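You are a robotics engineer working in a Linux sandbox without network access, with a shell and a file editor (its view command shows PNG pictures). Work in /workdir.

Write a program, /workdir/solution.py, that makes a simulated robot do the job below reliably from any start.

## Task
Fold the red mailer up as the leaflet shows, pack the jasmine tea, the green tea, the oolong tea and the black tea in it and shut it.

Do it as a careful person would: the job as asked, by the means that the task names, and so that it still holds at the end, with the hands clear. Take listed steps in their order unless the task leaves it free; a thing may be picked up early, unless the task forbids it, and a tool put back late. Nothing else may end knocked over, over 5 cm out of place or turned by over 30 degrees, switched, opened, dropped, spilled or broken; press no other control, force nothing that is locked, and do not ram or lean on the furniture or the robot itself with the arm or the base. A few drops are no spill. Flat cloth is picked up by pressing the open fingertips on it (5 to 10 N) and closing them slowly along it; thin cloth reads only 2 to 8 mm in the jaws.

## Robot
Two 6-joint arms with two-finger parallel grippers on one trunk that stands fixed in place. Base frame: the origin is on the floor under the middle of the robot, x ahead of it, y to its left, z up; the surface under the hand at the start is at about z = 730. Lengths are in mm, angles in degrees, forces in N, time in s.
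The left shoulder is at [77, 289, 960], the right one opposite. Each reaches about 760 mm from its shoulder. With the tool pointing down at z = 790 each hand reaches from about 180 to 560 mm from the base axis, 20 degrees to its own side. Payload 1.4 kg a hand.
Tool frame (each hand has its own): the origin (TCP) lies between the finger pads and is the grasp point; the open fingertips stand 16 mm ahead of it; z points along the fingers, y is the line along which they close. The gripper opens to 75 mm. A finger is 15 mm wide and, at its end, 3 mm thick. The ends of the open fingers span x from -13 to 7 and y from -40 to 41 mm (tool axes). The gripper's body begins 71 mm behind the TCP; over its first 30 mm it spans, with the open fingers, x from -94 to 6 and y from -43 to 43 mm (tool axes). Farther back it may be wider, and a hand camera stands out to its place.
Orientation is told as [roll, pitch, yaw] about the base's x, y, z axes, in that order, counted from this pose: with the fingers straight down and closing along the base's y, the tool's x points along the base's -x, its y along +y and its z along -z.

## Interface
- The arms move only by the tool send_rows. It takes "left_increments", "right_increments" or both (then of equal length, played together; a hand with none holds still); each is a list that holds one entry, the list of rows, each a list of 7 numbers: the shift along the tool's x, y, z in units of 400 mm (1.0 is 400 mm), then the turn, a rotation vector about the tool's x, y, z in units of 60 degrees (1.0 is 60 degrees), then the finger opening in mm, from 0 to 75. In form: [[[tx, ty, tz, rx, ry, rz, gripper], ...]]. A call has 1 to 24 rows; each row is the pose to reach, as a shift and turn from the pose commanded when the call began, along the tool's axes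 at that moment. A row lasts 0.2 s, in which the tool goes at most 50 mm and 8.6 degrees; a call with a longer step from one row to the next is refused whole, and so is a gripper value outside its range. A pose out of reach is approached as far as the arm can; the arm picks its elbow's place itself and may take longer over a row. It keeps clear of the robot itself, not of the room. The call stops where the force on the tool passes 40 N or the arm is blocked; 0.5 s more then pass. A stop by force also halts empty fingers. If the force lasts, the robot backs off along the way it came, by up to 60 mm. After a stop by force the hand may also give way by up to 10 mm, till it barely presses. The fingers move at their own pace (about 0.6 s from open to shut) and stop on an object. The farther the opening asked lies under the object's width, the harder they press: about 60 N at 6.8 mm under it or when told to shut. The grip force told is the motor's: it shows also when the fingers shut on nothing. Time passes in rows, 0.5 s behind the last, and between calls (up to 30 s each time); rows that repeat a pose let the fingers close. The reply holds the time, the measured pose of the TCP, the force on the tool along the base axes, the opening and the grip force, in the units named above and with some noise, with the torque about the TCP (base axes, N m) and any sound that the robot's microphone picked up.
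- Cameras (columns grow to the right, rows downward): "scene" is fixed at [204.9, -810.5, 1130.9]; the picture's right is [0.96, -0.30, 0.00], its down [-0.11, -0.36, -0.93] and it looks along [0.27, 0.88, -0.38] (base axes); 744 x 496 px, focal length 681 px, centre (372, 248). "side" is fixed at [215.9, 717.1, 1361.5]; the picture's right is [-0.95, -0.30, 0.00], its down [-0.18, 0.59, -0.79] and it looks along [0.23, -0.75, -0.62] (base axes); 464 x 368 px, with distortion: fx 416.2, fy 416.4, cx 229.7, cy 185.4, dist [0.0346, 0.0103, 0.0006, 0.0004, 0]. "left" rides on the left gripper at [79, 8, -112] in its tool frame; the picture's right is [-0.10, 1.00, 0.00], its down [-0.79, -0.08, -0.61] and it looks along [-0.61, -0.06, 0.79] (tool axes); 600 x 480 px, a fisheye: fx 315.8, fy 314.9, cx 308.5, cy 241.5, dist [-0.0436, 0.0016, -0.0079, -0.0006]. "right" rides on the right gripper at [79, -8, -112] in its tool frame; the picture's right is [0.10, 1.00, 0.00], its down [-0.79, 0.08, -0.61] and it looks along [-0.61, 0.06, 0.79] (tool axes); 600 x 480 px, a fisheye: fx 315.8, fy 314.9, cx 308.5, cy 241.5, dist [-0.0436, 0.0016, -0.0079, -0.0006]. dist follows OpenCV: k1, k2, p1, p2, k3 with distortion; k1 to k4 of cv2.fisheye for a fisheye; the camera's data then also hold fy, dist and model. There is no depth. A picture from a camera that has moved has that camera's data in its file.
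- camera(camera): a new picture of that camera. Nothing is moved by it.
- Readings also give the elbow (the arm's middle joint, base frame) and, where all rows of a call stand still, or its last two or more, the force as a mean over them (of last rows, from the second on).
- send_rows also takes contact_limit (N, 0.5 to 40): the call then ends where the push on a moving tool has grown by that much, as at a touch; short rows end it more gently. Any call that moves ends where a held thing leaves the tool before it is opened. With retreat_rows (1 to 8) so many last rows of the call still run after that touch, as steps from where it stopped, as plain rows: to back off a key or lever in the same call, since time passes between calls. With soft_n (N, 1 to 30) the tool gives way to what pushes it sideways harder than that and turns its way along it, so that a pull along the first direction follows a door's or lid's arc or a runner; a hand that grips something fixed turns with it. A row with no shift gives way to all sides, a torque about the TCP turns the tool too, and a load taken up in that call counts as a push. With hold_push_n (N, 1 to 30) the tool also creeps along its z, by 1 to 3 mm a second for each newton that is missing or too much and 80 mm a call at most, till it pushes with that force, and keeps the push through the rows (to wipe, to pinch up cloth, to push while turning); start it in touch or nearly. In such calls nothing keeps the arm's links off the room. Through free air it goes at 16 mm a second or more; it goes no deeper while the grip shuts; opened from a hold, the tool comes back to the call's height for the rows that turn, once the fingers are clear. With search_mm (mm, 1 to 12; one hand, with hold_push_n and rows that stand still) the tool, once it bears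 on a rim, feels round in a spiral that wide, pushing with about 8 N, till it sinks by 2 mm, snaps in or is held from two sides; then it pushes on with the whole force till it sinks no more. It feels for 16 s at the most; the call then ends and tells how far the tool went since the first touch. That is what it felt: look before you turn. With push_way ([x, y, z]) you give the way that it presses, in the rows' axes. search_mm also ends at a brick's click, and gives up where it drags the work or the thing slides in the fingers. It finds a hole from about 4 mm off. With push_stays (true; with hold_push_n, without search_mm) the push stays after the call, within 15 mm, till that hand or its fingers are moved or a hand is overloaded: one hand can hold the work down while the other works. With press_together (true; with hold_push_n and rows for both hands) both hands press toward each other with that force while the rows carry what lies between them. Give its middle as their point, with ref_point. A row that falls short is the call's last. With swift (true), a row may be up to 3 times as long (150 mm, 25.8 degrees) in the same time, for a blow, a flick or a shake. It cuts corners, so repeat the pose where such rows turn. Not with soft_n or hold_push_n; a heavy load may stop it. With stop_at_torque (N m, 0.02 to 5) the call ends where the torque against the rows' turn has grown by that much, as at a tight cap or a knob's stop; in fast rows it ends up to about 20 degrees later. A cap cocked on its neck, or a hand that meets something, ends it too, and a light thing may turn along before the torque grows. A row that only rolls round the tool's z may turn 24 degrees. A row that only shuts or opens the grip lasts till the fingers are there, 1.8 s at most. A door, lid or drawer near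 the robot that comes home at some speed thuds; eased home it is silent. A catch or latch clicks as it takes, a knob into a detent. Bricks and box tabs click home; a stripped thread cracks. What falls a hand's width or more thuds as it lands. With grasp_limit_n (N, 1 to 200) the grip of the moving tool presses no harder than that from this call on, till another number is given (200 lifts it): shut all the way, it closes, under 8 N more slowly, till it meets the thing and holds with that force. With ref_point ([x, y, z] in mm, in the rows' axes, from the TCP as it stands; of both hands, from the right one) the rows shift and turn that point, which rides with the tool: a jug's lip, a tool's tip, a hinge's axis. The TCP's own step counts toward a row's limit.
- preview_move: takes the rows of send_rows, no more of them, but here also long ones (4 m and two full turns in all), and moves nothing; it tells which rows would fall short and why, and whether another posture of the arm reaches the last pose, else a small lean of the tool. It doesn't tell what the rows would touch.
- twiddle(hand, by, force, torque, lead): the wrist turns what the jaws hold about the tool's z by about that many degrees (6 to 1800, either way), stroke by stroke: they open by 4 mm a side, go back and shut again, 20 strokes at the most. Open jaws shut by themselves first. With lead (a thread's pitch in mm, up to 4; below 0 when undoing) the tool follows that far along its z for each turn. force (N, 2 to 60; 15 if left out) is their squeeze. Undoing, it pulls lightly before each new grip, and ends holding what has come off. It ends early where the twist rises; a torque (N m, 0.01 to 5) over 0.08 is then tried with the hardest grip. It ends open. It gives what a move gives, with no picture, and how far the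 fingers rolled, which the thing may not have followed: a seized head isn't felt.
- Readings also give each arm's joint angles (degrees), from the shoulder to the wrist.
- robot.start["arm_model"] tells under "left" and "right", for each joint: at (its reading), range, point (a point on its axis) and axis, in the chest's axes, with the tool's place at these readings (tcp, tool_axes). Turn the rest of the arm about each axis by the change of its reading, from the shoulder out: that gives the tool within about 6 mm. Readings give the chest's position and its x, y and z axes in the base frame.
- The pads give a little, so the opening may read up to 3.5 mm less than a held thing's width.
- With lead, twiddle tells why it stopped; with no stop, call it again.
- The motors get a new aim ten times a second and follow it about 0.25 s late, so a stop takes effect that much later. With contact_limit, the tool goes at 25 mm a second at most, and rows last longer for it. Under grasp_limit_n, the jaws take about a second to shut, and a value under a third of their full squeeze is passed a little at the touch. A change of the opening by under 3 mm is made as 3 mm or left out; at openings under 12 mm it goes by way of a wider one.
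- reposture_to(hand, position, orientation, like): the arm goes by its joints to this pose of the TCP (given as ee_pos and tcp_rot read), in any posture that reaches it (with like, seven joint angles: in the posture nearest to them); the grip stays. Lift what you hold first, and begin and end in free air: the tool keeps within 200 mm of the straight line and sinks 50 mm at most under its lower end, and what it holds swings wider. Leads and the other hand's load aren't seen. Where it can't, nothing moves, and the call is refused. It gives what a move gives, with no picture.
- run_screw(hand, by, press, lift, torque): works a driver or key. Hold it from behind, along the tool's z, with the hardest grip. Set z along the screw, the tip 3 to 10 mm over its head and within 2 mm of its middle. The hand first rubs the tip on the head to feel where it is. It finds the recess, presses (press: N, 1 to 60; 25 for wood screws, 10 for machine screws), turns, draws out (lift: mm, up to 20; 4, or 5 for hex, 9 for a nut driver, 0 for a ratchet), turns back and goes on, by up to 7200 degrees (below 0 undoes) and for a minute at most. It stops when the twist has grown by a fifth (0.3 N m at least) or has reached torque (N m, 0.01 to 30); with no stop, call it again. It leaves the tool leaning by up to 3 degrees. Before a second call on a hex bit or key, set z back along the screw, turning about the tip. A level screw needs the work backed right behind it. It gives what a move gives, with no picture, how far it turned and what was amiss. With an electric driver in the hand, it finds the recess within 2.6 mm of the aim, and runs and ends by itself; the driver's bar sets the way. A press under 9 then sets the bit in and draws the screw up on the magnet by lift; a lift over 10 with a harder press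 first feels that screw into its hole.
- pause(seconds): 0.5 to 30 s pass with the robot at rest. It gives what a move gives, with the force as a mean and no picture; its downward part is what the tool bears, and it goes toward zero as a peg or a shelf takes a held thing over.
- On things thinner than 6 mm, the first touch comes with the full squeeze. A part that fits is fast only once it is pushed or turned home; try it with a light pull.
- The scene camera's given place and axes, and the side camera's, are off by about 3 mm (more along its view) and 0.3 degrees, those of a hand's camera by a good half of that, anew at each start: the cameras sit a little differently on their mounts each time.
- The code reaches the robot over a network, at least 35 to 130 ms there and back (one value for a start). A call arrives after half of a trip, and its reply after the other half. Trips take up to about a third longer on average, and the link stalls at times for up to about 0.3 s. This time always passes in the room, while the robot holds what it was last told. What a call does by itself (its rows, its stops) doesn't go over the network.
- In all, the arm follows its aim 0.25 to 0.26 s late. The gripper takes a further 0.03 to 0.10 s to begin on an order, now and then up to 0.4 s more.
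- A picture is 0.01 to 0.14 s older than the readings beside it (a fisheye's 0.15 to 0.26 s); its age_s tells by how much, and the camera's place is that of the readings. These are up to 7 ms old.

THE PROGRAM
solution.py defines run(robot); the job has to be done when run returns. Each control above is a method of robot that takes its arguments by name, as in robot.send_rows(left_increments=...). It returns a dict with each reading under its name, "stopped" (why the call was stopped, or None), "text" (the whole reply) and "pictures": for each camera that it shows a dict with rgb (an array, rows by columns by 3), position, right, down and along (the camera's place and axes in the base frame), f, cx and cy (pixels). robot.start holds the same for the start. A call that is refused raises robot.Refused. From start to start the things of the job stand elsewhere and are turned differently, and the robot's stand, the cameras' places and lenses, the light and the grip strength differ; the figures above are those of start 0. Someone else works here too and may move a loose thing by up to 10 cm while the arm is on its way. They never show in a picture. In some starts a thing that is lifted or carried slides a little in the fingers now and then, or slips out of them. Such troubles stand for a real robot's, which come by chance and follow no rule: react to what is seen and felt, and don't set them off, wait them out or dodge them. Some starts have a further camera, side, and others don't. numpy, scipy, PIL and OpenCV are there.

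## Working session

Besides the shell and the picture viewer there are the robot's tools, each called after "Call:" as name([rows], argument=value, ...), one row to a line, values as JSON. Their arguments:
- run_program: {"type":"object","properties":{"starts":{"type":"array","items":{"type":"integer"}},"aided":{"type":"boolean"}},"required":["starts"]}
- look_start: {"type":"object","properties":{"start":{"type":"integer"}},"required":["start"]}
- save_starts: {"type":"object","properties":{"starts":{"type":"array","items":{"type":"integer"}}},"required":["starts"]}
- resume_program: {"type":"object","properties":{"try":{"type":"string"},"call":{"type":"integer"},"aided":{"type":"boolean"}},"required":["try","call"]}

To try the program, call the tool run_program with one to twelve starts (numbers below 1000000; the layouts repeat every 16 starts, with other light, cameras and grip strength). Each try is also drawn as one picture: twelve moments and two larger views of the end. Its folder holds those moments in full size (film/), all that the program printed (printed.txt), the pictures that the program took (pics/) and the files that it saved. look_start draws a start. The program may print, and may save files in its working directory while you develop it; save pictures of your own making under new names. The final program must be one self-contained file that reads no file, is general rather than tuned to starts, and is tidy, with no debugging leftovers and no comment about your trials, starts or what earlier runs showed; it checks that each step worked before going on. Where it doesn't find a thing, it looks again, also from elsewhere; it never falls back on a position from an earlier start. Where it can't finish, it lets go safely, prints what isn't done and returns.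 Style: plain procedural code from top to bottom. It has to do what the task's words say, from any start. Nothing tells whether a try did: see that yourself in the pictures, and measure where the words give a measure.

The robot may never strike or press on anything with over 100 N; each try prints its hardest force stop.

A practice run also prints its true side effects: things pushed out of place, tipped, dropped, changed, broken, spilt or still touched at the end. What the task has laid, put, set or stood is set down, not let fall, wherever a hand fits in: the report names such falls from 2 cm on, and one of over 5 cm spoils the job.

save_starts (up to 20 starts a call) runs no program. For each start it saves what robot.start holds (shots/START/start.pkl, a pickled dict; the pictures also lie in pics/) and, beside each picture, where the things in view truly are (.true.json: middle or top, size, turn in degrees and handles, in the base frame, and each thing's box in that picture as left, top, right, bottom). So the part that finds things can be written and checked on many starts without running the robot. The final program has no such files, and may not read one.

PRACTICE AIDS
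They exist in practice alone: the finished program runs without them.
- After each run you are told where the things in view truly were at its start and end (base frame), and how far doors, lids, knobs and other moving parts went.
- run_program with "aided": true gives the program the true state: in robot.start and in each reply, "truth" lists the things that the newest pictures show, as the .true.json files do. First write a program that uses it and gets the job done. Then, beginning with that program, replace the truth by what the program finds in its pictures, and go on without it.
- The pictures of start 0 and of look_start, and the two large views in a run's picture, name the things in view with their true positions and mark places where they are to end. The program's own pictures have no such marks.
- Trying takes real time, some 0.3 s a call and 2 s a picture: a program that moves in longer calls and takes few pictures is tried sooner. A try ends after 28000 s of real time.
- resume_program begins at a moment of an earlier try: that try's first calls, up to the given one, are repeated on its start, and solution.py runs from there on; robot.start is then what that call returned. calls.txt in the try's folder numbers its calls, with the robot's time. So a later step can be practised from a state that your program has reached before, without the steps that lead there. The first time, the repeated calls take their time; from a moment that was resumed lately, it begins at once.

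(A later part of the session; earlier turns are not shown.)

```bash
cd /workdir; ls; wc -l src/*; cat solution.py | head -50; cat exp.py; cat dev.py
```

```text
__pycache__
build.py
core.py
dev.py
dry.py
exp.py
geo.py
kin0.py
lib0.py
lib1.py
old
pics
runs
shots
solution.py
src
start0
steps.py
tmp
vis0.py
   93 src/a_math.py
   96 src/b_model.py
  407 src/c_arm.py
  363 src/d_see.py
  273 src/e_job.py
  630 src/f_steps.py
   79 src/g_run.py
 1941 total
import sys; sys.path.insert(0,'/workdir')
from exp import *
import dev
dev.LOUD=True
def latch(h):
    heard, inward = s.heard, s.box[:3, 1] * -SIDE[h] * 2
    def pose(roll, z=62):
        return astride(h, 86, z, -roll, -42, THROAT)
    go(h, pose(4, 68), step=4, lever=THROAT, grasp_limit_n=200)
    go(h, pose(5), force=-Z * 10, hold=2)
    go(h, pose(3), gap=[24], hold=2)
    go(h, pose(3), force=inward - Z * 24, hold=2)
    bear(h, [pose(roll) for roll in [3] * 8 + [5, 6, 4, 2] * 4])
    go(h, pose(1, 64), force=-Z * 2, lever=THROAT, gap=[18], hold=2)
    save('c%d'%s.n); print('saved',s.n)
    for seq in ((12,7),(12,7),(12,7.5),(12,8),(12,7),(10,7),(10,7),(11,8),(16,8),(12,6),(12,8.5),(12,7.5)):
        out=[]
        for g in seq:
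            go(h, pose(1, 64), gap=[g], hold=2); out+=[g,opening(h),s.reply[h+'_gripper_force']]
        call('pause',seconds=1); print(out,opening(h),s.reply[h+'_gripper_force'])
    raise SystemExit
core.latch=latch
def run(robot):
    load(robot,'/workdir/runs/113_start0/c418.pkl')
    try: left_wall()
    except SystemExit: pass
from dev import *
core.look=look; core.show=show; core.state=state
def slow_push(h, poses, forces, point=TIP, hold=0, n=2):
    for i in range(0,len(poses),n):
        _push(h,poses[i:i+n],forces[i:i+n],point,hold if i+n>=len(poses) else 0)
        a=s.arm[h]; o=OTHER[h]
        print('aim',apply(inv(s.box)@a.aim,point).round(),'err',(tip(h,point)-apply(inv(s.box)@a.aim,point)).round(),'ff',(a.force@s.box[:3,:3]).round(1),'holder',(tip(o)-apply(inv(s.box)@s.arm[o].aim,TIP)).round(),end=' '); state()
_push=core.push
def slow(on=True): core.push=slow_push if on else _push
core.slow=slow
core.true_angles=true_angles; core.true_box=true_box
"development helpers: checkpoints, truth, dry runs"
import pickle,sys,os,time,traceback
import core,builtins
from core import *
LOUD=False
def print(*a,**k):
    if LOUD or s.dry: return builtins.print(*a,**k)
    with open('log.txt','a') as f: builtins.print(*a,**k,file=f)
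np.set_printoptions(precision=1,suppress=True,linewidth=200)
s.n=0; s.truth={}; s.dry=False; s.verbose=False
SHORT={'front wall':'front','back wall':'back','tuck flap':'tuck'}
def short(n):
    n=n[len('red mailer '):]
    return SHORT.get(n,n.replace(' wall top',' top').replace(' wall','').replace('lid wing','wing'))
def take_truth(r):
    for t in r.get('truth') or []: s.truth[t['name']]=t; t['call']=s.n
_call=core.call
def call(name,**kw):
    if s.dry: return None
    s.n+=1
    try: r=_call(name,**kw)
    except Trouble: raise
    take_truth(r)
    if name=='send_rows' and 'told' in s.__dict__:
        for h,q in s.told.items():
            d=np.degrees(q-s.arm[h].motors)
            if np.abs(d).max()>12 or r['stopped'] and 'blocked' in r['stopped']: print('  off',s.n,h,d,r[h+'_wrist_force'],list(kw)[1:])
    if name!='camera':
        for l in r['text'].split('\n'):
            if not (l.startswith(('left_','right_','clock','chest','stops so far')) or 'allow a turn' in l): print('  !',s.n,l)
    return r
core.call=call
_send=core.send
def send(plans,**kw):
    for h,rows in plans.items():
        if rows[-1].force.any():
            b=arm_balls(s.arm[h].read,rows[-1].told,rows[-1].gap); m=(np.hypot(np.maximum(b[:,0]-170,0),np.maximum(b[:,2]-850,0))-b[:,3]).min()
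            if m<8: print('  near stand',s.n,h,'%.0f'%m)
    s.told={h:rows[-1].told for h,rows in plans.items()}; return _send(plans,**kw)
core.send=send
def save(name):
    if s.dry: return
    pickle.dump({k:v for k,v in s.__dict__.items() if k not in('robot','reply','dry','verbose')},open(name+'.pkl','wb'))
def load(robot,f):
    s.missed=[]; s.__dict__.update(pickle.load(open(f,'rb'))); s.robot=robot; s.reply=robot.start
def true_angles(): return {short(n):t['now'] for n,t in s.truth.items() if 'now' in t}
def true_box():
    m=s.truth['red mailer']; return on_table(*m['centre'][:2],m['yaw']+90)
def true_teas(): return {n:rigid([*t['centre'][:2],t['centre'][2]-10],turn(Z,t['yaw'])) for n,t in s.truth.items() if n.endswith(' tea')}
def state(tag=''):
    if s.dry or 'red mailer' not in s.truth: return print(tag)
    m=s.truth.get('red mailer')
    if m: print(tag,'T',*np.int32(m['centre'][:2]),int(wrap(m['yaw']+90)),m.get('tilt') or '',' '.join('%s%s%d'%(''.join(w[0] for w in short(n).split()) if ' ' in short(n) else short(n),'=' if t['call']==s.n else '~',round(t['now'])) for n,t in s.truth.items() if abs(t.get('now',0))>1 and (t['call']==s.n or s.__dict__.get('stale')) and not any(k in n for k in s.__dict__.get('mute',()))))
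def look(tag,*cams):
    for c in cams or ('scene',): call('camera',camera=c)
    state(tag)
def show(tag,h,point=TIP):
    if s.dry: return
    a=s.arm[h]; M=inv(s.box)@tool(h); A=inv(s.box)@a.aim; t=np.r_[point,1]
    print(tag,h[0],'tip',M[:3]@t,'err',(M-A)[:3]@t,np.degrees(rotvec(M[:3,:3]@A[:3,:3].T)).round(),'F',s.reply[h+'_wrist_force'],'g',s.reply[h+'_finger_gap'],end=' '); state()
def guarded(main):
    def run(robot):
        try: main(robot)
        except Trouble as e: print('ERR',e,[(f.name,f.lineno) for f in traceback.extract_tb(sys.exc_info()[2])][1:]); look('end',L,R,'scene')
    return run
def make_dry():
    s.dry=True
    def send(plans,**kw):
        for h,rows in plans.items():
            a=s.arm[h]; worst={}; m=99; other=balls_now(OTHER[h]); F=folded(s.angles); j3=999
            for r in rows:
                m=min(m,spare(a,r.told)); j3=min(j3,np.degrees(r.q[2]))
                b=arm_balls(a.true,r.q,r.gap)
                for k,v in room(b[b[:,3]>4],other,F).items(): worst[k]=min(worst.get(k,999),v)
            a.q=a.motors=r.q; a.gap=r.gap
            st=[f for f in traceback.extract_stack() if f.name not in('send','follow','go','travel','play')][-2:]
            bad={k:round(v) for k,v in worst.items() if v<{'table':2,'mailer':-4}.get(k,12)}
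            if m<8 or j3<48 or bad or s.verbose: print('   ',*[f'{f.name}:{f.lineno}' for f in st],h,'marg %.0f'%m,np.degrees(r.q).round(),bad)
    core.send=send
    def rest(h,lift=0):
        a=s.arm[h]; a.command=forward(a.read,a.motors)[0]; a.aim,a.aim_q,a.force,a.way=tool(h),a.q,np.zeros(3),np.zeros(6)
    core.rest=rest; globals()['rest']=rest
    s.dry_gap=True

def trace(tag,h=None,point=TIP):
    if s.dry: return
    if h: print(tag,h[0],tip(h,point),'g',s.reply[h+'_finger_gap'],s.reply[h+'_gripper_force'],'F',s.reply[h+'_wrist_force'],end=' ')
    if tag.startswith('TROUBLE'): tag+=' '+str([(f.name,f.lineno) for f in traceback.extract_tb(sys.exc_info()[2])][1:]); builtins.print(s.n,tag[:150])
    state('' if h else tag)
core.trace=trace
_est=core.estimate
def ab(n): return ''.join(w[0] for w in n.split()) if ' ' in n else n
def estimate(views,box,angles,unsure,loose):
    t0=time.process_time(); fit=_est(views,box,angles,unsure,loose)
    T=true_angles(); fresh={short(n) for n,t in s.truth.items() if 'now' in t and t['call']>s.n-len(views)}
    tb=true_box() if 'red mailer' in s.truth else fit.box
    if s.__dict__.get('keep',1): pickle.dump(dict(views=[(v.name,{**v.picture,'rgb':int(v.picture['rgb'].sum())},v.camera,v.balls) for v in views],box=box,angles=dict(angles),sd=unsure,loose=loose,T=T,fresh=fresh,tbox=tb,table=s.table),open('sv%03d.pkl'%s.n,'wb'))
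    D=inv(tb)@fit.box
    print('  sv',s.n,'off',D[:2,3].round(),'%.1f'%heading(D),'moved %.0f %.0f'%apart(box,fit.box),'q %.2f'%fit.quality,'%.0fs'%(time.process_time()-t0),' '.join('%s %.0f/%.0f%s'%(ab(n),fit.angles.get(n,0),T.get(n,np.nan),'' if n in fresh else '?') for n in loose if n in unsure or fit.angles.get(n,0)!=angles.get(n,0) or n in fresh and abs(T[n]-fit.angles.get(n,0))>12))
    return fit
core.estimate=estimate
_persist=core.persist
def persist(step,*a):
    save('c%d'%s.n); print('##',step.__name__,*a,'call',s.n,'t',s.reply.get('clock'),'real %.0f'%(time.time()-T0)); _persist(step,*a)
core.persist=persist
T0=time.time()
def steps(robot,names,start=None):
    if start: load(robot,start)
    else: begin(robot)
    for i,n in enumerate(names):
        print('##',n,'call',s.n,'t',s.reply.get('clock')); exec(n,core.__dict__); save('c%d'%s.n)
def whole(robot,start=None,first=None):
    "the whole job, or from a checkpoint and the step of that name on"
    if start:
        core.begin=lambda r: load(r,start); core.STEPS[:]=core.STEPS[[x[1].__name__+''.join(x[2:3]) for x in core.STEPS].index(first):]
    try: core.run(robot)
    except Exception: print(traceback.format_exc()); builtins.print(traceback.format_exc()[-400:])
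    look('END',L,R); print('real %.0f'%(time.time()-T0),'clock',s.reply['clock'],'calls',s.n)
```

```bash
cd /workdir; cat src/f_steps.py | sed -n 1,420p
```

```text
# ---------------------------------------------------------------- finding things

def find_and_calibrate():
    """Find the flat blank, and learn from pictures of it how the arms and the cameras truly stand."""
    s.sightings = []
    for a in s.arm.values():
        a.true, a.mount, a.aim = a.read, a.told_mount, forward(a.read, a.aim_q)[0]
    s.box, _ = find_blank([snap(c, s.robot.start['pictures'][c]) for c in s.fixed])
    for h in HANDS:
        park(h)
    views = [snap(c) for c in s.fixed]
    box, share = find_blank(views)
    trace(f'blank {share:.2f}')
    if share < .3:
        box, share = find_blank(views + [snap(h) for h in HANDS])
    if share < .2:
        raise Trouble('the mailer is not to be seen')
    s.box = fit_mailer(views, box, {}, (10, 10, 4), {}, (3, .3), (12, 8, 6, 6)).box
    for c in s.fixed:
        sight(c)
    middle = apply(s.box, [50, 0, 0])
    shift = np.clip((middle - [440, 0, 0]) * [.6, .6, 0], [-35, -70, 0], [25, 70, 0])
    for h in HANDS:
        for x, y, z, yaw, pitch, lean in ((430, 150, 860, -10, 15, 40), (440, 60, 830, 10, 20, 0), (400, -20, 820, 45, 40, 5),
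                                          (330, 60, 830, 95, 5, 0), (430, 70, 810, 90, 42, -5), (450, 140, 810, 30, 0, 25)):
            poses = [at(shift * k + [x, SIDE[h] * y, z], attitude(h, yaw, pitch, lean), frame=np.eye(4)) for k in (1, .5, 0)]
            travel(h, max(poses, key=lambda M: min(ease(h, [M]), 10)), 60, hold=3)
            if sight(h) and len(s.sightings) % 2 == 0:
                calibrate()
        park(h)
    worst = calibrate()
    trace(f'calibrated {len(s.sightings)} {worst:.1f} {s.box[:3, 3]} {heading(s.box):.1f}')
    box = s.box
    survey(())
    if min(sum(seen[0] == h for seen in s.sightings) for h in HANDS) < 4 or max(np.divide(apart(box, s.box), (4, 1.5))) > 1:
        raise Trouble('the calibration has failed')
    s.box, s.calibrated = box, True


def find_teas():
    """Find the teas that are not yet packed; for one that is not seen well, look from elsewhere too."""
    names, views = [n for n in TEA_TINT if n not in dict(s.packed)], [snap(c) for c in s.fixed]
    for x, y, z, pitch, sure in ((335, 300, 920, 3, .56), (290, 390, 900, 0, .52), (450, 200, 940, 10, .35)):
        for h in HANDS:
            travel(h, rigid([x, SIDE[h] * y, z], turn(Y, -pitch) @ DOWN), 75, hold=3)
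        views += [snap(h) for h in HANDS]
        for name in names[:]:
            place, quality = find_tea(name, views, (455, 0, s.table), (235 if sure > .5 else 280, 520))
            trace(f'{name} {place[:2, 3]} {heading(place):.0f} {quality:.2f}')
            if quality > sure:
                s.teas[name] = place
                names.remove(name)
        if not names:
            break
    for h in HANDS:
        park(h)
    if names:
        raise Trouble(f'the {names[0]} is not to be seen')


# ---------------------------------------------------------------- the teas

def tea_grasp(yaw, pitch, lean, height):
    """The tool across a tea's width, in the tea's frame."""
    return at([0, 0, height], turn(Z, yaw) @ turn(Y, -pitch) @ turn(X, lean), frame=np.eye(4))


def crowding(name, place):
    """How unwelcome a place is for a tea because of the other teas."""
    return sum(max(0, 100 - norm((place - M)[:2, 3])) / 3 for n, M in s.teas.items() if n != name)


def plan_tea(name, goals, pitches):
    """The hand, grasp and goal that serve best to move a tea; goals are (place, how unwelcome)."""
    place, best = s.teas[name], (-99,)
    for h, yaw, pitch, lean in product(HANDS, (90, -90), pitches, (0, 6, -6, 12, -12, 20, -20)):
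        unhandy = abs(pitch - pitches[0]) / 15 + (lean / 7) ** 2 + 2 * (SIDE[h] * place[1, 3] < 0) + 9 * s.missed.count((name, h, pitch))
        if 14 - unhandy > best[0]:
            G, level = (tea_grasp(yaw, pitch, k, 5 + abs(lean) / 5) for k in (lean, 0))
            pick = min(ease(h, [place @ G, backed(place @ G, 35, 25)], 72, name), 14)
            for goal, unwelcome in goals:
                if pick - unhandy - unwelcome > best[0]:
                    goal = goal @ rigid(0, turn(Z, -yaw))
                    score = min(pick, ease(h, [goal @ level, backed(goal @ level, 30)], 56, name)) - unhandy - unwelcome
                    best = max(best, (score, h, pitch, G, level, goal), key=lambda b: b[0])
    trace(f'plan {name} {best[0]:.0f} {best[1:3]}')
    return best


def in_box(place):
    return bool(s.latched) and (np.abs(local(place)[:2, 3]) < (56, 88)).all()


def over_box():
    """The tool pose from which a hand's camera sees the whole floor of the box."""
    return at([0, 0, 110], turn(Y, -15))


def see_tea(h, name, near, span):
    """Bring a tea's place up to date from a hand's camera; tells how far and by what angle it lies from near."""
    place, quality = find_tea(name, [snap(h)], near[:3, 3], (span, span))
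    trace(f'close {name} {place[:2, 3]} {heading(place):.0f} {quality:.2f} {apart(place, near)[0]:.0f}')
    if quality < .3:
        s.teas.pop(name, None)
        raise Trouble(f'the {name} is not where it was')
    s.teas[name] = place @ rigid(0, turn(Z, 180 * (abs(wrap(heading(place) - heading(near))) > 90)))
    return apart(s.teas[name], near)


def move_tea(name, goals, pitches=(15, 0, 30, 42), height=35):
    """Pick a tea up and set it down on the best of the goals, whose x axes give the way of its long side."""
    for _ in range(4):
        score, *choice = plan_tea(name, goals, pitches)
        if score < -6:
            raise Trouble(f'the {name} is out of reach')
        h, pitch, G, level, goal = choice
        gap, lift = (58, 70) if in_box(s.teas[name]) else (72, 40)
        park(OTHER[h])
        travel(h, backed(s.teas[name] @ G, 35, lift - 15), gap, hold=3)
        if max(np.divide(see_tea(h, name, s.teas[name], 130), (20, 15))) < 1:
            break
    a, place = s.arm[h], s.teas.pop(name)
    s.missed.append((name, h, pitch))
    go(h, backed(place @ G, 20, lift - 25), backed(place @ G, 3, 8), place @ G, step=10, hold=2)
    if not 38 < grip(h, 10) < 52:
        raise Trouble(f'the {h} hand has missed the {name}')
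    trace('tea', h)
    a.holds = name, level
    s.missed.pop()
    go(h, backed(a.aim, lift / 8, lift), step=15)
    M = goal @ level
    if in_box(goal):
        seat = local(goal)
        approach(h, local(backed(M, height / 3, height)), a.gap)
        goal = s.box @ seat
        M = goal @ level
    travel(h, backed(M, height / 3, height), hold=3)
    trace('above', h)
    go(h, backed(M, 3, height / 3), backed(M, up=8), step=10, hold=1)
    go(h, backed(M, up=-1), step=3, hold=2)
    trace('down', h)
    a.holds, s.teas[name] = None, goal
    go(h, a.aim, gap=[54], hold=0)
    go(h, backed(a.aim, 6, height / 2), backed(a.aim, height / 3, height), step=15, hold=3)
    if in_box(goal):
        travel(h, over_box(), 75, hold=3)
    see_tea(h, name, goal, 30)


def station(y, heading, x=405):
    return on_table(x, y, heading)


def work_room():
    """A map, 4 mm to the pixel, of how far each spot of the table is from where the mailer and the hands will go."""
    mask = np.ones((240, 360), np.uint8)
    blank = [panel[3] for panel in PANELS.values()]
    left, right, wing, walls = ([(u0, v0), (u1, v0), (u1, v1), (u0, v1)] for u0, u1, v0, v1 in (
        (-30, 40, 200, 248), (-30, 40, -248, -200), (150, 225, 130, 215), (-115, 115, -190, 190)))
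    first, second = station(40, 6, s.work_x), station(45, 18, s.work_x)
    uses = [(dragged(first, t), blank + [left if s.first == L else right]) for t in np.linspace(0, 1, 15)] + [(first, [left, right]), (second, blank + [wing])]
    for box, shapes in uses + [(station(*p), [walls]) for p in ((35, 10), (-10, 20), (35, -13), (-25, 14))]:
        for shape in shapes:
            points = apply(box, np.c_[shape, np.zeros(len(shape))])
            cv2.fillPoly(mask, [np.int32((points[:, 1::-1] + [720, 0]) * 4)], 0, shift=4)
    return cv2.distanceTransform(mask, cv2.DIST_L2, 5) * 4


def tea_outline(place):
    return apply(place, [(x, y, 0) for x in (-23, 0, 23) for y in (-35, 0, 35)])


def make_room():
    """Move the teas that lie where the folding needs room a little aside."""
    find_teas()
    blank = apply(s.box, RIM_POINT)
    s.far = max(640, blank[:, 0].max() + 10)
    s.work_x = np.clip(s.far - 285, 355, 372)
    teas, s.teas = s.teas, {}
    s.first = max(HANDS, key=lambda side: min(plan_lift(side)[0], plan_drag(side, station(40, 6, s.work_x))[0] / 4) + 3 * SIDE[side])
    s.teas = teas
    known = np.vstack([blank] + [tea_outline(place) for place in s.teas.values()])
    low, high = known.min(0), known.max(0)
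    free = work_room()

    def clearance(place):
        i = np.clip((tea_outline(place)[:, :2] + [0, 720]) / 4 + .5, 0, [239, 359]).astype(int)
        return free[i[:, 0], i[:, 1]].min()

    for name in sorted(s.teas, key=lambda n: clearance(s.teas[n])):
        place = s.teas[name]
        if clearance(place) < 8:
            goals = []
            for x in np.arange(max(low[0] + 40, 270), high[0] - 30, 15):
                for y in np.arange(low[1] + 14, 480, 15):
                    goal = on_table(x, y, np.degrees(np.arctan2(y - 300, x - 60)) * (y > 0))
                    goals.append((goal, norm((goal - place)[:2, 3]) / 100 + max(0, 20 - clearance(goal @ rigid(0, turn(Z, 90)))) / 2 + crowding(name, goal)))
            goals = sorted(goals, key=lambda g: g[1])[:40:4]
            move_tea(name, [(goal, unwelcome - goals[0][1]) for goal, unwelcome in goals])


# ---------------------------------------------------------------- the folding

def hold(h, place):
    """The hand takes its own side of the mailer, the other lets go, and the mailer is slid to place and pressed down."""
    other = OTHER[h]

    def slide(k, goal):
        if max(np.divide(apart(s.box, goal), (12, 4))) > 1:
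            if not s.arm[OTHER[k]].holds:
                park(OTHER[k])
            swing([k], {}, goal, down=2)

    if not s.arm[h].holds:
        if h in s.latched:
            name, G = 'floor', at([0, SIDE[h] * 89, 35], turn(Y, -35), frame=np.eye(4))
        else:
            name, G = h + ' inner', grasp(h + ' inner', -10, 30, 25)
        if s.arm[other].holds and s.arm[other].holds[0].endswith('inner'):
            grips = {h: (name, G), other: s.arm[other].holds}
            slide(other, max((between(s.box, place, t) for t in (0, .25, .5, .75, 1)), key=lambda box: min(
                10, *(ease(k, [backed(box @ carried(n, s.angles) @ K, 40, 15)]) for k, (n, K) in grips.items()))))
            anchor(other)
        take(h, name, G, force=20 if h in s.latched else 40, unsure={} if h in s.latched else {name: 6})
        if h not in s.latched and bend(h + ' outer') > 10:
            swing([h], {h + ' outer': 0, name: 58})
    if s.arm[other].holds:
        let_go(other)
    slide(h, place)
    anchor(h)


def plan_lift(side):
    """The hand and attitude that serve best to give the flat inner wall of a side its first bend."""
    g, options = SIDE[side], []
    for h in HANDS:
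        for yaw, u in product((0, 180), (0, 20)):
            for pitch in (25, 17, 33, 10, 41):
                rot = turn(Z, yaw) @ turn(Y, -pitch)
                poses = [lever_pose((u, g * 151), -g * Y, rot, *k) for k in ((0, 72), (-10, 72, 55), (23, 56), (46, 44))]
                poses.append(rigid(-40 * X) @ poses[0])  # where the command lies while the fingertip presses
                options.append((min(ease(h, poses, 72), 14) - abs(pitch - 25) / 8 - abs(u) / 8 - 2 * (h != side), h, rot, u))
    return max(options, key=lambda o: o[0])


def dragged(goal, t):
    """The mailer's place part way to goal; a wide turn is made mostly before it comes near the robot."""
    shifted = between(s.box, goal, t ** 2 if apart(s.box, goal)[1] > 75 else t)
    return rigid(shifted[:3, 3], between(s.box, goal, t)[:3, :3])


def plan_drag(side, goal):
    """The hand and grasp that bring the mailer farthest toward goal by a side's inner wall, and how far that is."""
    g, name = SIDE[side], side + ' inner'
    grasps = [(h, grasp(name, 0, 27, slant * toe, toe), abs(slant - 22) / 8 + 3 * (h != side))
              for h in HANDS for toe in (1, -1) for slant in (25, 12, 38, 0)]

    def holding(h, G, t, angle, gap=5):
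        M = dragged(goal, t) @ carried(name, {name: angle}) @ G
        return ease(h, [M] if gap == 5 else [backed(rigid(dragged(goal, t)[:3, 1] * g * 36 * (angle < 50)) @ M, 40 * (angle > 50), 20)], gap)

    options = []
    for h, G, unhandy in grasps:
        least, way = holding(h, G, 0, 48 if bend(name) < 45 else 68, 36), 0
        for t in np.linspace(0, 1, 11):
            here = min(least, holding(h, G, t, 80))
            if here < 6:
                break
            least, way = here, t
        curl = 0 if side in s.curled else np.clip(max(holding(h, G, t, 135) for t in (0, way)), 0, 14)
        options.append((way * 30 + min(least, 14) + curl - unhandy, h, G, way))
    score, h, G, way = max(options, key=lambda o: o[0])
    if way < 1:
        way = max((min(10, holding(h, G, t, 58, 30), max(min(holding(k, K, t, 68, 36), holding(k, K, min(t + .3, 1), 80))
                                                         for k, K, _ in grasps)), t) for t in np.arange(0, way + .01, .1))[1]
    curl = max((min(holding(h, G, t, 135), 14), t) for t in (0, way))
    return score, h, G, way, None if curl[0] < 5 or side in s.curled else curl[1]


def free_hand(h):
    if s.arm[h].holds:
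        let_go(h)
    if not s.arm[OTHER[h]].holds:
        park(OTHER[h])


def curl_side(side):
    """Bend the inner wall of a side up, bring the mailer to the middle by it and crease it well."""
    g, name = SIDE[side], side + ' inner'
    goal = station(40, 6, s.work_x)
    if bend(name) < 23:
        score, h, rot, u = plan_lift(side)
        trace(f'lift {side} {h} {score:.0f} {u} {rot[:, 2]}')
        free_hand(h)
        wrench(h, name, (u, g * 151), 62, rot, (46, 46))
    for _ in range(4):
        score, h, G, way, curl = plan_drag(side, goal)
        trace(f'take {side} {h} {score:.0f} {way:.1f} {curl}')
        free_hand(h)
        if bend(name) < 45:
            take(h, name, G, {name: 48}, (0, g * 36, 0), 36)
        else:
            take(h, name, G, {name: bend(name) + 10}, gap=40)
        if s.arm[OTHER[h]].holds:
            let_go(OTHER[h])
            park(OTHER[h])
        swing([h], {name: 80}, hold=0)
        for t, place in [(t, dragged(goal, t)) for t in np.linspace(0, way, int(apart(s.box, goal)[1] / 30) + 2)]:
            if t:
                swing([h], {}, place)
            if curl is not None and t >= curl:
                swing([h], {side + ' top': 55})
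                swing([h], {side + ' top': 0}, hold=0)
                s.curled.add(side)
                curl = None
        swing([h], {name: 58})
        if way < 1 or h != side:
            let_go(h)
            s.angles[name] = 58 if side in s.curled else 38
        survey(HANDS, {name: 10})
        if way == 1 and side in s.curled:
            return
    raise Trouble('the mailer could not be brought to the middle')


def raise_back():
    """Crease the left wing, and by it crank the back wall far over."""
    wing = 'left wing'
    if bend('back') > 55:
        return
    hold(R, station(45, 18, s.work_x))
    if bend('back') < 12:
        if bend(wing) < 21:
            rots = [turn(Y, -pitch) for pitch in (32, 38, 44)]
            rot = max(rots, key=lambda r: min(ease(L, [lever_pose((180, 75), -Y, r, *k) for k in ((0, 72), (42, 44))], 72), 5))
            wrench(L, wing, (180, 75), 57, rot, (42, 42))
        take(L, wing, grasp(wing, 182, 25, -15), {wing: 48}, (0, 36, 0), 36)
        swing([L], {'back': 30, wing: 30})
    else:
        take(L, wing, grasp(wing, 182, 25, -15), {}, (0, 45, 0), 40, unsure={'back': 6, wing: 6})
    swing([L], {'back': 70, wing: 8})
    swing(HANDS, {}, station(-12, 20, 402))
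    anchor(R)
    regrip(L, grasp(wing, 187, 22, -58), 50)
    swing([L], {'back': 110, wing: 3})
    swing([L], {'back': 142, wing: 0})
    swing([L], {'back': 76, wing: -4})
    let_go(L, back=60)
    s.angles.update({'back': 66, wing: 10})
    survey([L], {'back': 10, 'lid': 4, wing: 8})
    require('back', 55)


def raise_front():
    """Crease the front wall, push it over, and press it down hard enough for it to stand upright."""
    hold(R, station(35, 10, 402))
    if bend('front') < 17:
        wrench(L, 'front', (-50, 50), 64, attitude(L, 90, 25), (24, 34, 34))
    if bend('front') < 62:
        rot, point = attitude(L, 90, 20, -25), (2, -18, 16)
        travel(L, at([-130, 40, 25], rot, point), 36)
        go(L, at([-120, 40, 9], rot, point), step=10)
        overfold(L, 'front', 40, 45, [(11, rot), (90, rot), (155, attitude(L, 90, 20, -10)), (100, rot)], point)
        go(L, backed(s.arm[L].aim, 40, 30), force=np.zeros(3), hold=2)
        s.angles['front'] = 73
        survey([L], {'front': 10})
        require('front', 55)
    A, B = aimed(L, 0, 30, -90), aimed(L, 0, 10, -90)
    poses, forces = arc('front', 30, 50, [(min(62, bend('front') - 10), A), (100, A), (143, B)])
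    travel(L, backed(poses[0], 15, 15), 0)
    go(L, poses[0], step=10)
    push(L, poses, forces)
    go(L, arc('front', 30, 50, [(140, B), (158, B)])[0][-1], force=s.box[:3, :3] @ [.3, 0, -.95] * 26, step=4, lever=TIP, hold=11)
    trace('forced', L)
    go(L, poses[-1], force=forces[-1], lever=TIP, step=5, hold=0)
    push(L, poses[:1:-1], np.zeros((len(poses) - 2, 3)))
    go(L, backed(s.arm[L].aim, 30, 20), hold=2)
    s.angles.update({'front': 89, 'left front ear': -34, 'right front ear': -34})
    survey([L], {'front': 6, 'left front ear': 10, 'right front ear': 10, 'back': 3})
    require('front', 78)


def fold_front_ear(h):
    fold(h, h + ' front ear', -85, 35, [(-62, -10, 15, -85), (-40, -10, 15, -85), (20, -45, 45, -105), (90, -100, 40, -95),
                                        (168, -110, 40, -95), (110, -100, 40, -95)], 78)


def right_front(h):
    """Push the front wall upright again."""
    rot = aimed(h, 0, 30, -90)
    keys = [(min(62, bend('front') - 8), rot), (96, rot), (78, rot)]
    first = arc('front', SIDE[h] * 40, 45, keys)[0][0]
    travel(h, backed(first, 15, 15), 0)
    go(h, first, step=10)
    overfold(h, 'front', SIDE[h] * 40, 45, keys)
    s.angles['front'] = 89
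    go(h, backed(s.arm[h].aim, 30, 40), force=np.zeros(3), hold=2)


def astride(h, v, z, tilt, u=34, point=TIP):
    return at([u, SIDE[h] * v, z], turn(X, -SIDE[h] * tilt) @ turn(Y, -54), point)


def raise_side(h):
    """Carry the outer wall of a side upright once, so that it stays raised."""
    if not s.arm[h].holds:
        take(h, h + ' inner', grasp(h + ' inner', -10, 30, 25))
    for outer, inner in ((30, 45), (60, 28), (94, 12), (50, 45)):
        swing([h], {h + ' outer': outer, h + ' inner': inner}, hold=0)
    let_go(h, back=25, up=28)
    s.angles.update({h + ' outer': 38, h + ' inner': 52})


def roll_side(h):
    """Scoop the side up between the open jaws, roll its inner wall in over the ears and rock it home."""
    if rolled(h):
        approach(h, local(astride(h, 80, 75, 6)), 50)
    else:
```

```bash
cd /workdir; cat src/f_steps.py | sed -n 420,640p; cat src/g_run.py
```

```text
    else:
        if bend(h + ' outer') < 28:
            raise_side(h)
        approach(h, local(astride(h, 186, 54, 50)), 48, {h + ' outer': 8, h + ' inner': 8, 'front': 4, 'back': 4})
        require(h + ' outer', 24)
        for v, z, tilt, gap in ((160, 59, 50, 48), (130, 68, 50, 48), (103, 68, 48, 50), (74, 62, 45, 52), (73, 50, 31, 46)):
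            go(h, astride(h, v, z, tilt), gap=gap, step=10, hold=0)
            trace(str((v, z)), h)
            if tilt == 45 and not s.latched:
                s.angles.update({h + ' outer': 85, h + ' top': 60, h + ' inner': 60})
                swing([OTHER[h]], {'back': 89}, down=6)
    for v, z, tilt, gap in ((74, 42, 17, 39), (76.5, 36, 6, 32), (84.5, 31, 0, 15)):
        go(h, astride(h, v, z, tilt), gap=gap, step=10, hold=0)
        trace(str((v, z)), h)
    s.angles.update({h + ' outer': 90, h + ' top': 85, h + ' inner': 95, h + ' front ear': 90, h + ' back ear': 90})


def bear(h, poses):
    """Go through the poses while pressing down with 30 N, and then drop the push; a stop only ends the press."""
    with suppress(Trouble):
        follow(h, poses, hold=0, hold_push_n=30, push_way=(s.arm[h].command[:3, :3].T @ -Z).tolist())
    trace('bore', h, THROAT)
    rest(h)


def latch(h):
    """Press the ridge of a side down with the gripper's throat: first with the inner wall hanging free, which sets the
    ridge's crease, and then with the wall squeezed flat, so that both tabs click into their slots."""
    heard, inward = s.heard, s.box[:3, 1] * -SIDE[h] * 2

    def pose(roll, z=62):
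        return astride(h, 86, z, -roll, -42, THROAT)

    go(h, pose(4, 68), step=4, lever=THROAT, grasp_limit_n=200)
    for _ in range(5):
        go(h, pose(5), force=-Z * 10, hold=2)
        go(h, pose(3), gap=[24], hold=2)
        go(h, pose(3), force=inward - Z * 24, hold=2)
        bear(h, [pose(roll) for roll in [3] * 8 + [5, 6, 4, 2] * 4])
        go(h, pose(1, 64), force=-Z * 2, lever=THROAT, gap=[18], hold=2)
        go(h, pose(1, 64), gap=[12], hold=1)
        go(h, pose(1, 64), gap=[7], hold=3)
        trace('flat', h, THROAT)
        go(h, pose(1), force=inward - Z * 22, hold=2)
        bear(h, [pose(1)] * 10)
        if s.heard >= heard + 2:
            s.latched.add(h)
            break
    go(h, astride(h, 89, 72, 0, -42, THROAT), gap=[30], hold=0)
    go(h, backed(s.arm[h].aim, up=45), hold=2)
    if h not in s.latched:
        raise Trouble(f'the {h} wall has not clicked home')
    s.angles.update({'front': 90, 'back': 90})
    survey([h], {'front': 4, 'back': 4})


def left_ears():
    hold(R, station(-10, 20, 400))
    survey([L], {'back': 3})
    fold_front_ear(L)
    fold(L, 'left back ear', 87, 36, [(-22, -90, 45, 30), (30, -90, 45, 30), (90, -45, 40, 35), (168, -10, 50, 20), (110, -45, 42, 30)], 78)


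def right_ears():
    """The back ear is bent only half way, to serve as a handle."""
    hold(L, station(30, -15))
    survey([R], {'back': 3})
    fold(R, 'right back ear', 87, 36, [(-20, -90, 45, 10), (30, -75, 45, 10), (90, -55, 45, 10), (112, -45, 45, 10), (70, -60, 45, 10)], 48)
    fold_front_ear(R)
    right_front(R)


def rolled(h):
    return bend(h + ' outer') > 70 and bend(h + ' top') + bend(h + ' inner') > 140


def left_wall():
    """The right hand holds the back wall upright by its ear while the left hand rolls its side in."""
    if L in s.latched:
        return
    if not rolled(L):
        hold(L, station(38, -12, 408))
        survey([R], {'right back ear': 5, 'back': 5, 'front': 4})
    take(R, 'right back ear', grasp('right back ear', 90, 34, -36))
    swing([R], {'back': 89 if rolled(L) else 77}, down=6)
    roll_side(L)
    latch(L)


def right_wall():
    if R in s.latched:
        return
    hold(L, station(-25, 14))
    survey([R], {'right back ear': 5, 'back': 4})
    if not rolled(R):
        fold(R, 'right back ear', 97, 36, [(0, -50, 46, -95), (168, -50, 46, -95), (110, -50, 46, -95)], 78)
    roll_side(R)
    let_go(L)
    park(L)
    latch(R)


def look_into_box(name):
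    """Look for a tea in the box, on its floor and on top of the others."""
    travel(L, over_box(), 75, hold=3)
    views = [snap(L)]
    place, quality = max((find_tea(name, views, apply(s.box, [0, 0, z]), (70, 90)) for z in (2, 22)), key=lambda found: found[1])
    trace(f'inside {name} {local(place)[:3, 3]} {quality:.2f}')
    if quality > .35 and in_box(place):
        s.teas[name] = place
    park(L)


def seated(name, slots):
    offsets = [inv(slot) @ s.teas[name] for slot, _ in slots]
    return any((np.abs(D[:3, 3]) < (15, 10, 5)).all() and abs(wrap(heading(D) - 90, 180)) < 14 for D in offsets)


def pack(name):
    """Lay a tea into the box: two lie side by side on the floor, two on top of them."""
    if max(np.divide(apart(s.box, station(0, 0)), (30, 12))) > 1 or s.arm[R].holds or s.arm[L].holds:
        hold(R, station(0, 0))
        let_go(R)
        survey(HANDS, {'back': 2, 'lid': 3})
    if name not in s.teas:
        look_into_box(name)
    if name not in s.teas:
        find_teas()
    layer, second = divmod(len(s.packed), 2)
    sides = [-s.packed[-1][1]] if second else [1, -1]

    def slots():
        return [(s.box @ rigid([1, g * 31, 2 + 20 * layer]), 1. * (g * s.teas[name][1, 3] < 0)) for g in sides]

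    for _ in range(3):
        if not seated(name, slots()):
            if plan_tea(name, slots(), [36])[0] < 6:
                spots = [on_table(x, np.sign(s.teas[name][1, 3]) * y, 0) for x in (380, 440, 500) for y in (200, 260)]
                move_tea(name, [(spot, crowding(name, spot)) for spot in spots])
            move_tea(name, slots(), [36], 66 - 16 * layer)
    if not seated(name, slots()):
        raise Trouble(f'the {name} does not lie in its place')
    s.packed.append((name, np.sign(local(s.teas.pop(name))[1, 3])))


def fold_wing(h):
    fold(h, h + ' wing', 161, 38, [(-25, -50, 50, 50), (90, -45, 60, 45), (177, -22, 71, 42), (115, -40, 62, 45)], 85)


def fold_flaps():
    """The right hand holds the lid through its wing while the left hand folds the other wing and the tuck flap."""
    hold(R, station(0, -8))
    let_go(R)
    take(R, 'right wing', grasp('right wing', 165, -12, -15), {'right wing': 0}, (0, -75, 20), 40, 50,
         {'lid': 3, 'right wing': 6, 'left wing': 6})
    anchor(R, 4)
    fold_wing(L)
    fold(L, 'tuck', -40, 43, [(-30, 0, 35, 0), (90, 0, 35, 0), (155, 0, 55, 0), (105, 0, 55, 0)], 77)


def fold_last_wing():
    """The left hand holds the front wall while the right hand folds its wing."""
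    take(L, 'front', inv(carried('front', s.angles)) @ at([-55, 45, 40], pointing(-90, 40, -90), frame=np.eye(4)), {}, (-8, 18, 32), 24)
    anchor(L, 8)
    if s.arm[R].holds:
        let_go(R, 40, 75)
    fold_wing(R)
    let_go(L, 24, 40)


def corner(h, lid, tuck, tilt, slack=0, radius=35):
    """The tool pose and opening that put the near fingertip on the tuck flap and the far finger behind the lid."""
    front = apply(carried('tuck', {'back': 90, 'lid': lid, 'tuck': tuck}), [224 + radius, 0, 0])
    inner, lean = 180 - tuck - lid + tilt, max(0, lid - tilt)
    gap = radius * (sin(inner) + cos(inner) * sin(lean) / cos(lean)) + 2 + slack
    return at(front, pointing(0, tilt, -SIDE[h] * 90), (2, -SIDE[h] * gap / 2, 16)), gap


def on_lid(h, lid, tilt, gap, back=33):
    """The tool pose that puts the far fingertip on the lid."""
    B = apply(carried('lid', {'back': 90, 'lid': lid}), [224 - back, 0, 0])
    return at(B, pointing(0, tilt, -SIDE[h] * 90), (2, SIDE[h] * gap / 2, 16))


def shut(h):
    """Pinch the tuck flap toward the lid, carry both down till the flap is behind the front wall, and press the lid home."""
    park(OTHER[h])
    rot, point = pointing(0, 18, -SIDE[h] * 90), (2, -SIDE[h] * 27, 16)
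    keys = [(bend('tuck') - 15, rot), (136, rot)]
    approach(h, local(backed(arc('tuck', 0, 36, keys, point)[0][0], 20)), 54)
    poses, forces = arc('tuck', 0, 36, keys, point)
    go(h, poses[0], step=10, grasp_limit_n=20)
    shift = lead(h, poses, [-Z * 1.7 * norm(force) for force in forces], point)
    trace('rammed', h, point)
    poses, gaps = zip(*[corner(h, 0, 136, 18, slack) for slack in (15, 10, 5, 0)])
    follow(h, [rigid(shift) @ M for M in poses], gaps, [s.arm[h].force], hold=3)
    trace('pinched', h)
    for part in ((4, 8, 12, 16), (20, 25, 30, 35), (40, 45, 50, 55), (60, 65, 70)):
        poses, gaps = zip(*[corner(h, lid, 136, np.interp(lid, [10, 70], [18, 48])) for lid in part])
        follow(h, poses, gaps, -Z * 2, hold=1)
        trace(f'carried {apply(inv(s.box) @ poses[-1], TIP)}', h)
    follow(h, [on_lid(h, 71 + k, 44 - 5.5 * k, gap) for k, gap in enumerate(np.linspace(28, 48, 9))], 48, hold=0)
    trace('opened', h)
    follow(h, [on_lid(h, lid, 0, 48) for lid in (82, 86, 90)], forces=-Z * 8, lever=(2, SIDE[h] * 24, 16), hold=4)
    trace('pressed', h, (2, SIDE[h] * 24, 16))
    go(h, backed(s.arm[h].aim, up=60), force=[np.zeros(3)], step=10, hold=3)
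    trace('free', h)
    s.angles.update({'lid': 90, 'tuck': 90, 'left wing': 90, 'right wing': 90})
    park(h)
    survey(HANDS, {'lid': 10})
    require('lid', 85)


# ---------------------------------------------------------------- the job

def put_down(h):
    """Set the tea that a hand holds on a free spot of the table."""
    name, level = s.arm[h].holds
    spots = [on_table(x, SIDE[h] * y, 0) for x in (380, 440, 500) for y in (200, 260)]
    spot = min(spots, key=lambda M: crowding(name, M) + max(0, 190 - norm(local(M)[:2, 3])))
    M = max((spot @ rigid(0, turn(Z, yaw)) @ level for yaw in (90, -90)), key=lambda P: ease(h, [P], 56))
    travel(h, backed(M, 10, 40))
    go(h, M, step=5, hold=2)


def stand_clear():
    """Stop pushing, set down or let go what the hands hold, and draw them back."""
    for h in HANDS:
        rest(h)
    for h, a in s.arm.items():
        if a.holds and a.holds[0] in TEA_TINT and opening(h) > 30:
            put_down(h)
        a.holds = None
        if tool(h)[2, 3] < s.table + 240:
            let_go(h, min(75, max(36, opening(h) + 12)), 55, 20)
    for h in HANDS:
        park(h)


def look_round():
    """Survey the mailer from several sides, with every loose crease in doubt."""
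    views = []
    for h in HANDS:
        for position, rot in (([400, SIDE[h] * 210, 930], attitude(h, 0, 20, 35)), ([320, SIDE[h] * 90, 930], attitude(h, 20, 5))):
            travel(h, rigid(position, rot @ DOWN), 75, hold=3)
            views.append(snap(h))
        park(h)
    survey((), {name: 12 for name in loose_creases()}, views)


def persist(step, *arguments):
    """Do a step; where it goes wrong, let go, look afresh and take it up again from what is seen."""
    for tries_left in (3, 2, 1, 0):
        try:
            if tries_left < 3:
                stand_clear()
                if s.calibrated:
                    look_round()
            return step(*arguments)
        except Trouble as trouble:
            if not tries_left:
                raise
            trace(f'TROUBLE {trouble}')


def curl_sides():
    for side in (s.first, OTHER[s.first]):
        if side not in s.curled or max(np.divide(apart(s.box, station(40, 6, s.work_x)), (40, 15))) > 1:
            curl_side(side)


STEPS = [('find the mailer', find_and_calibrate), ('make room', make_room), ('crease the sides', curl_sides),
         ('raise the back wall', raise_back), ('raise the front wall', raise_front),
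         ('fold the left ears', left_ears), ('fold the right ears', right_ears),
         ('roll in the left wall', left_wall), ('roll in the right wall', right_wall),
         *((f'pack the {name}', pack, name) for name in TEA_TINT),
         ('fold the flaps of the lid', fold_flaps), ('fold the last wing', fold_last_wing), ('shut the lid', shut, L)]


def run(robot):
    begin(robot)
    for k, (_, *step) in enumerate(STEPS):
        try:
            persist(*step)
        except Trouble as trouble:
            print(f'Stopped because {trouble}. Not done: ' + ', '.join(title for title, *_ in STEPS[k:]) + '.')
            with suppress(Trouble):
                stand_clear()
            return
    print('The mailer is folded, packed and shut.')
```

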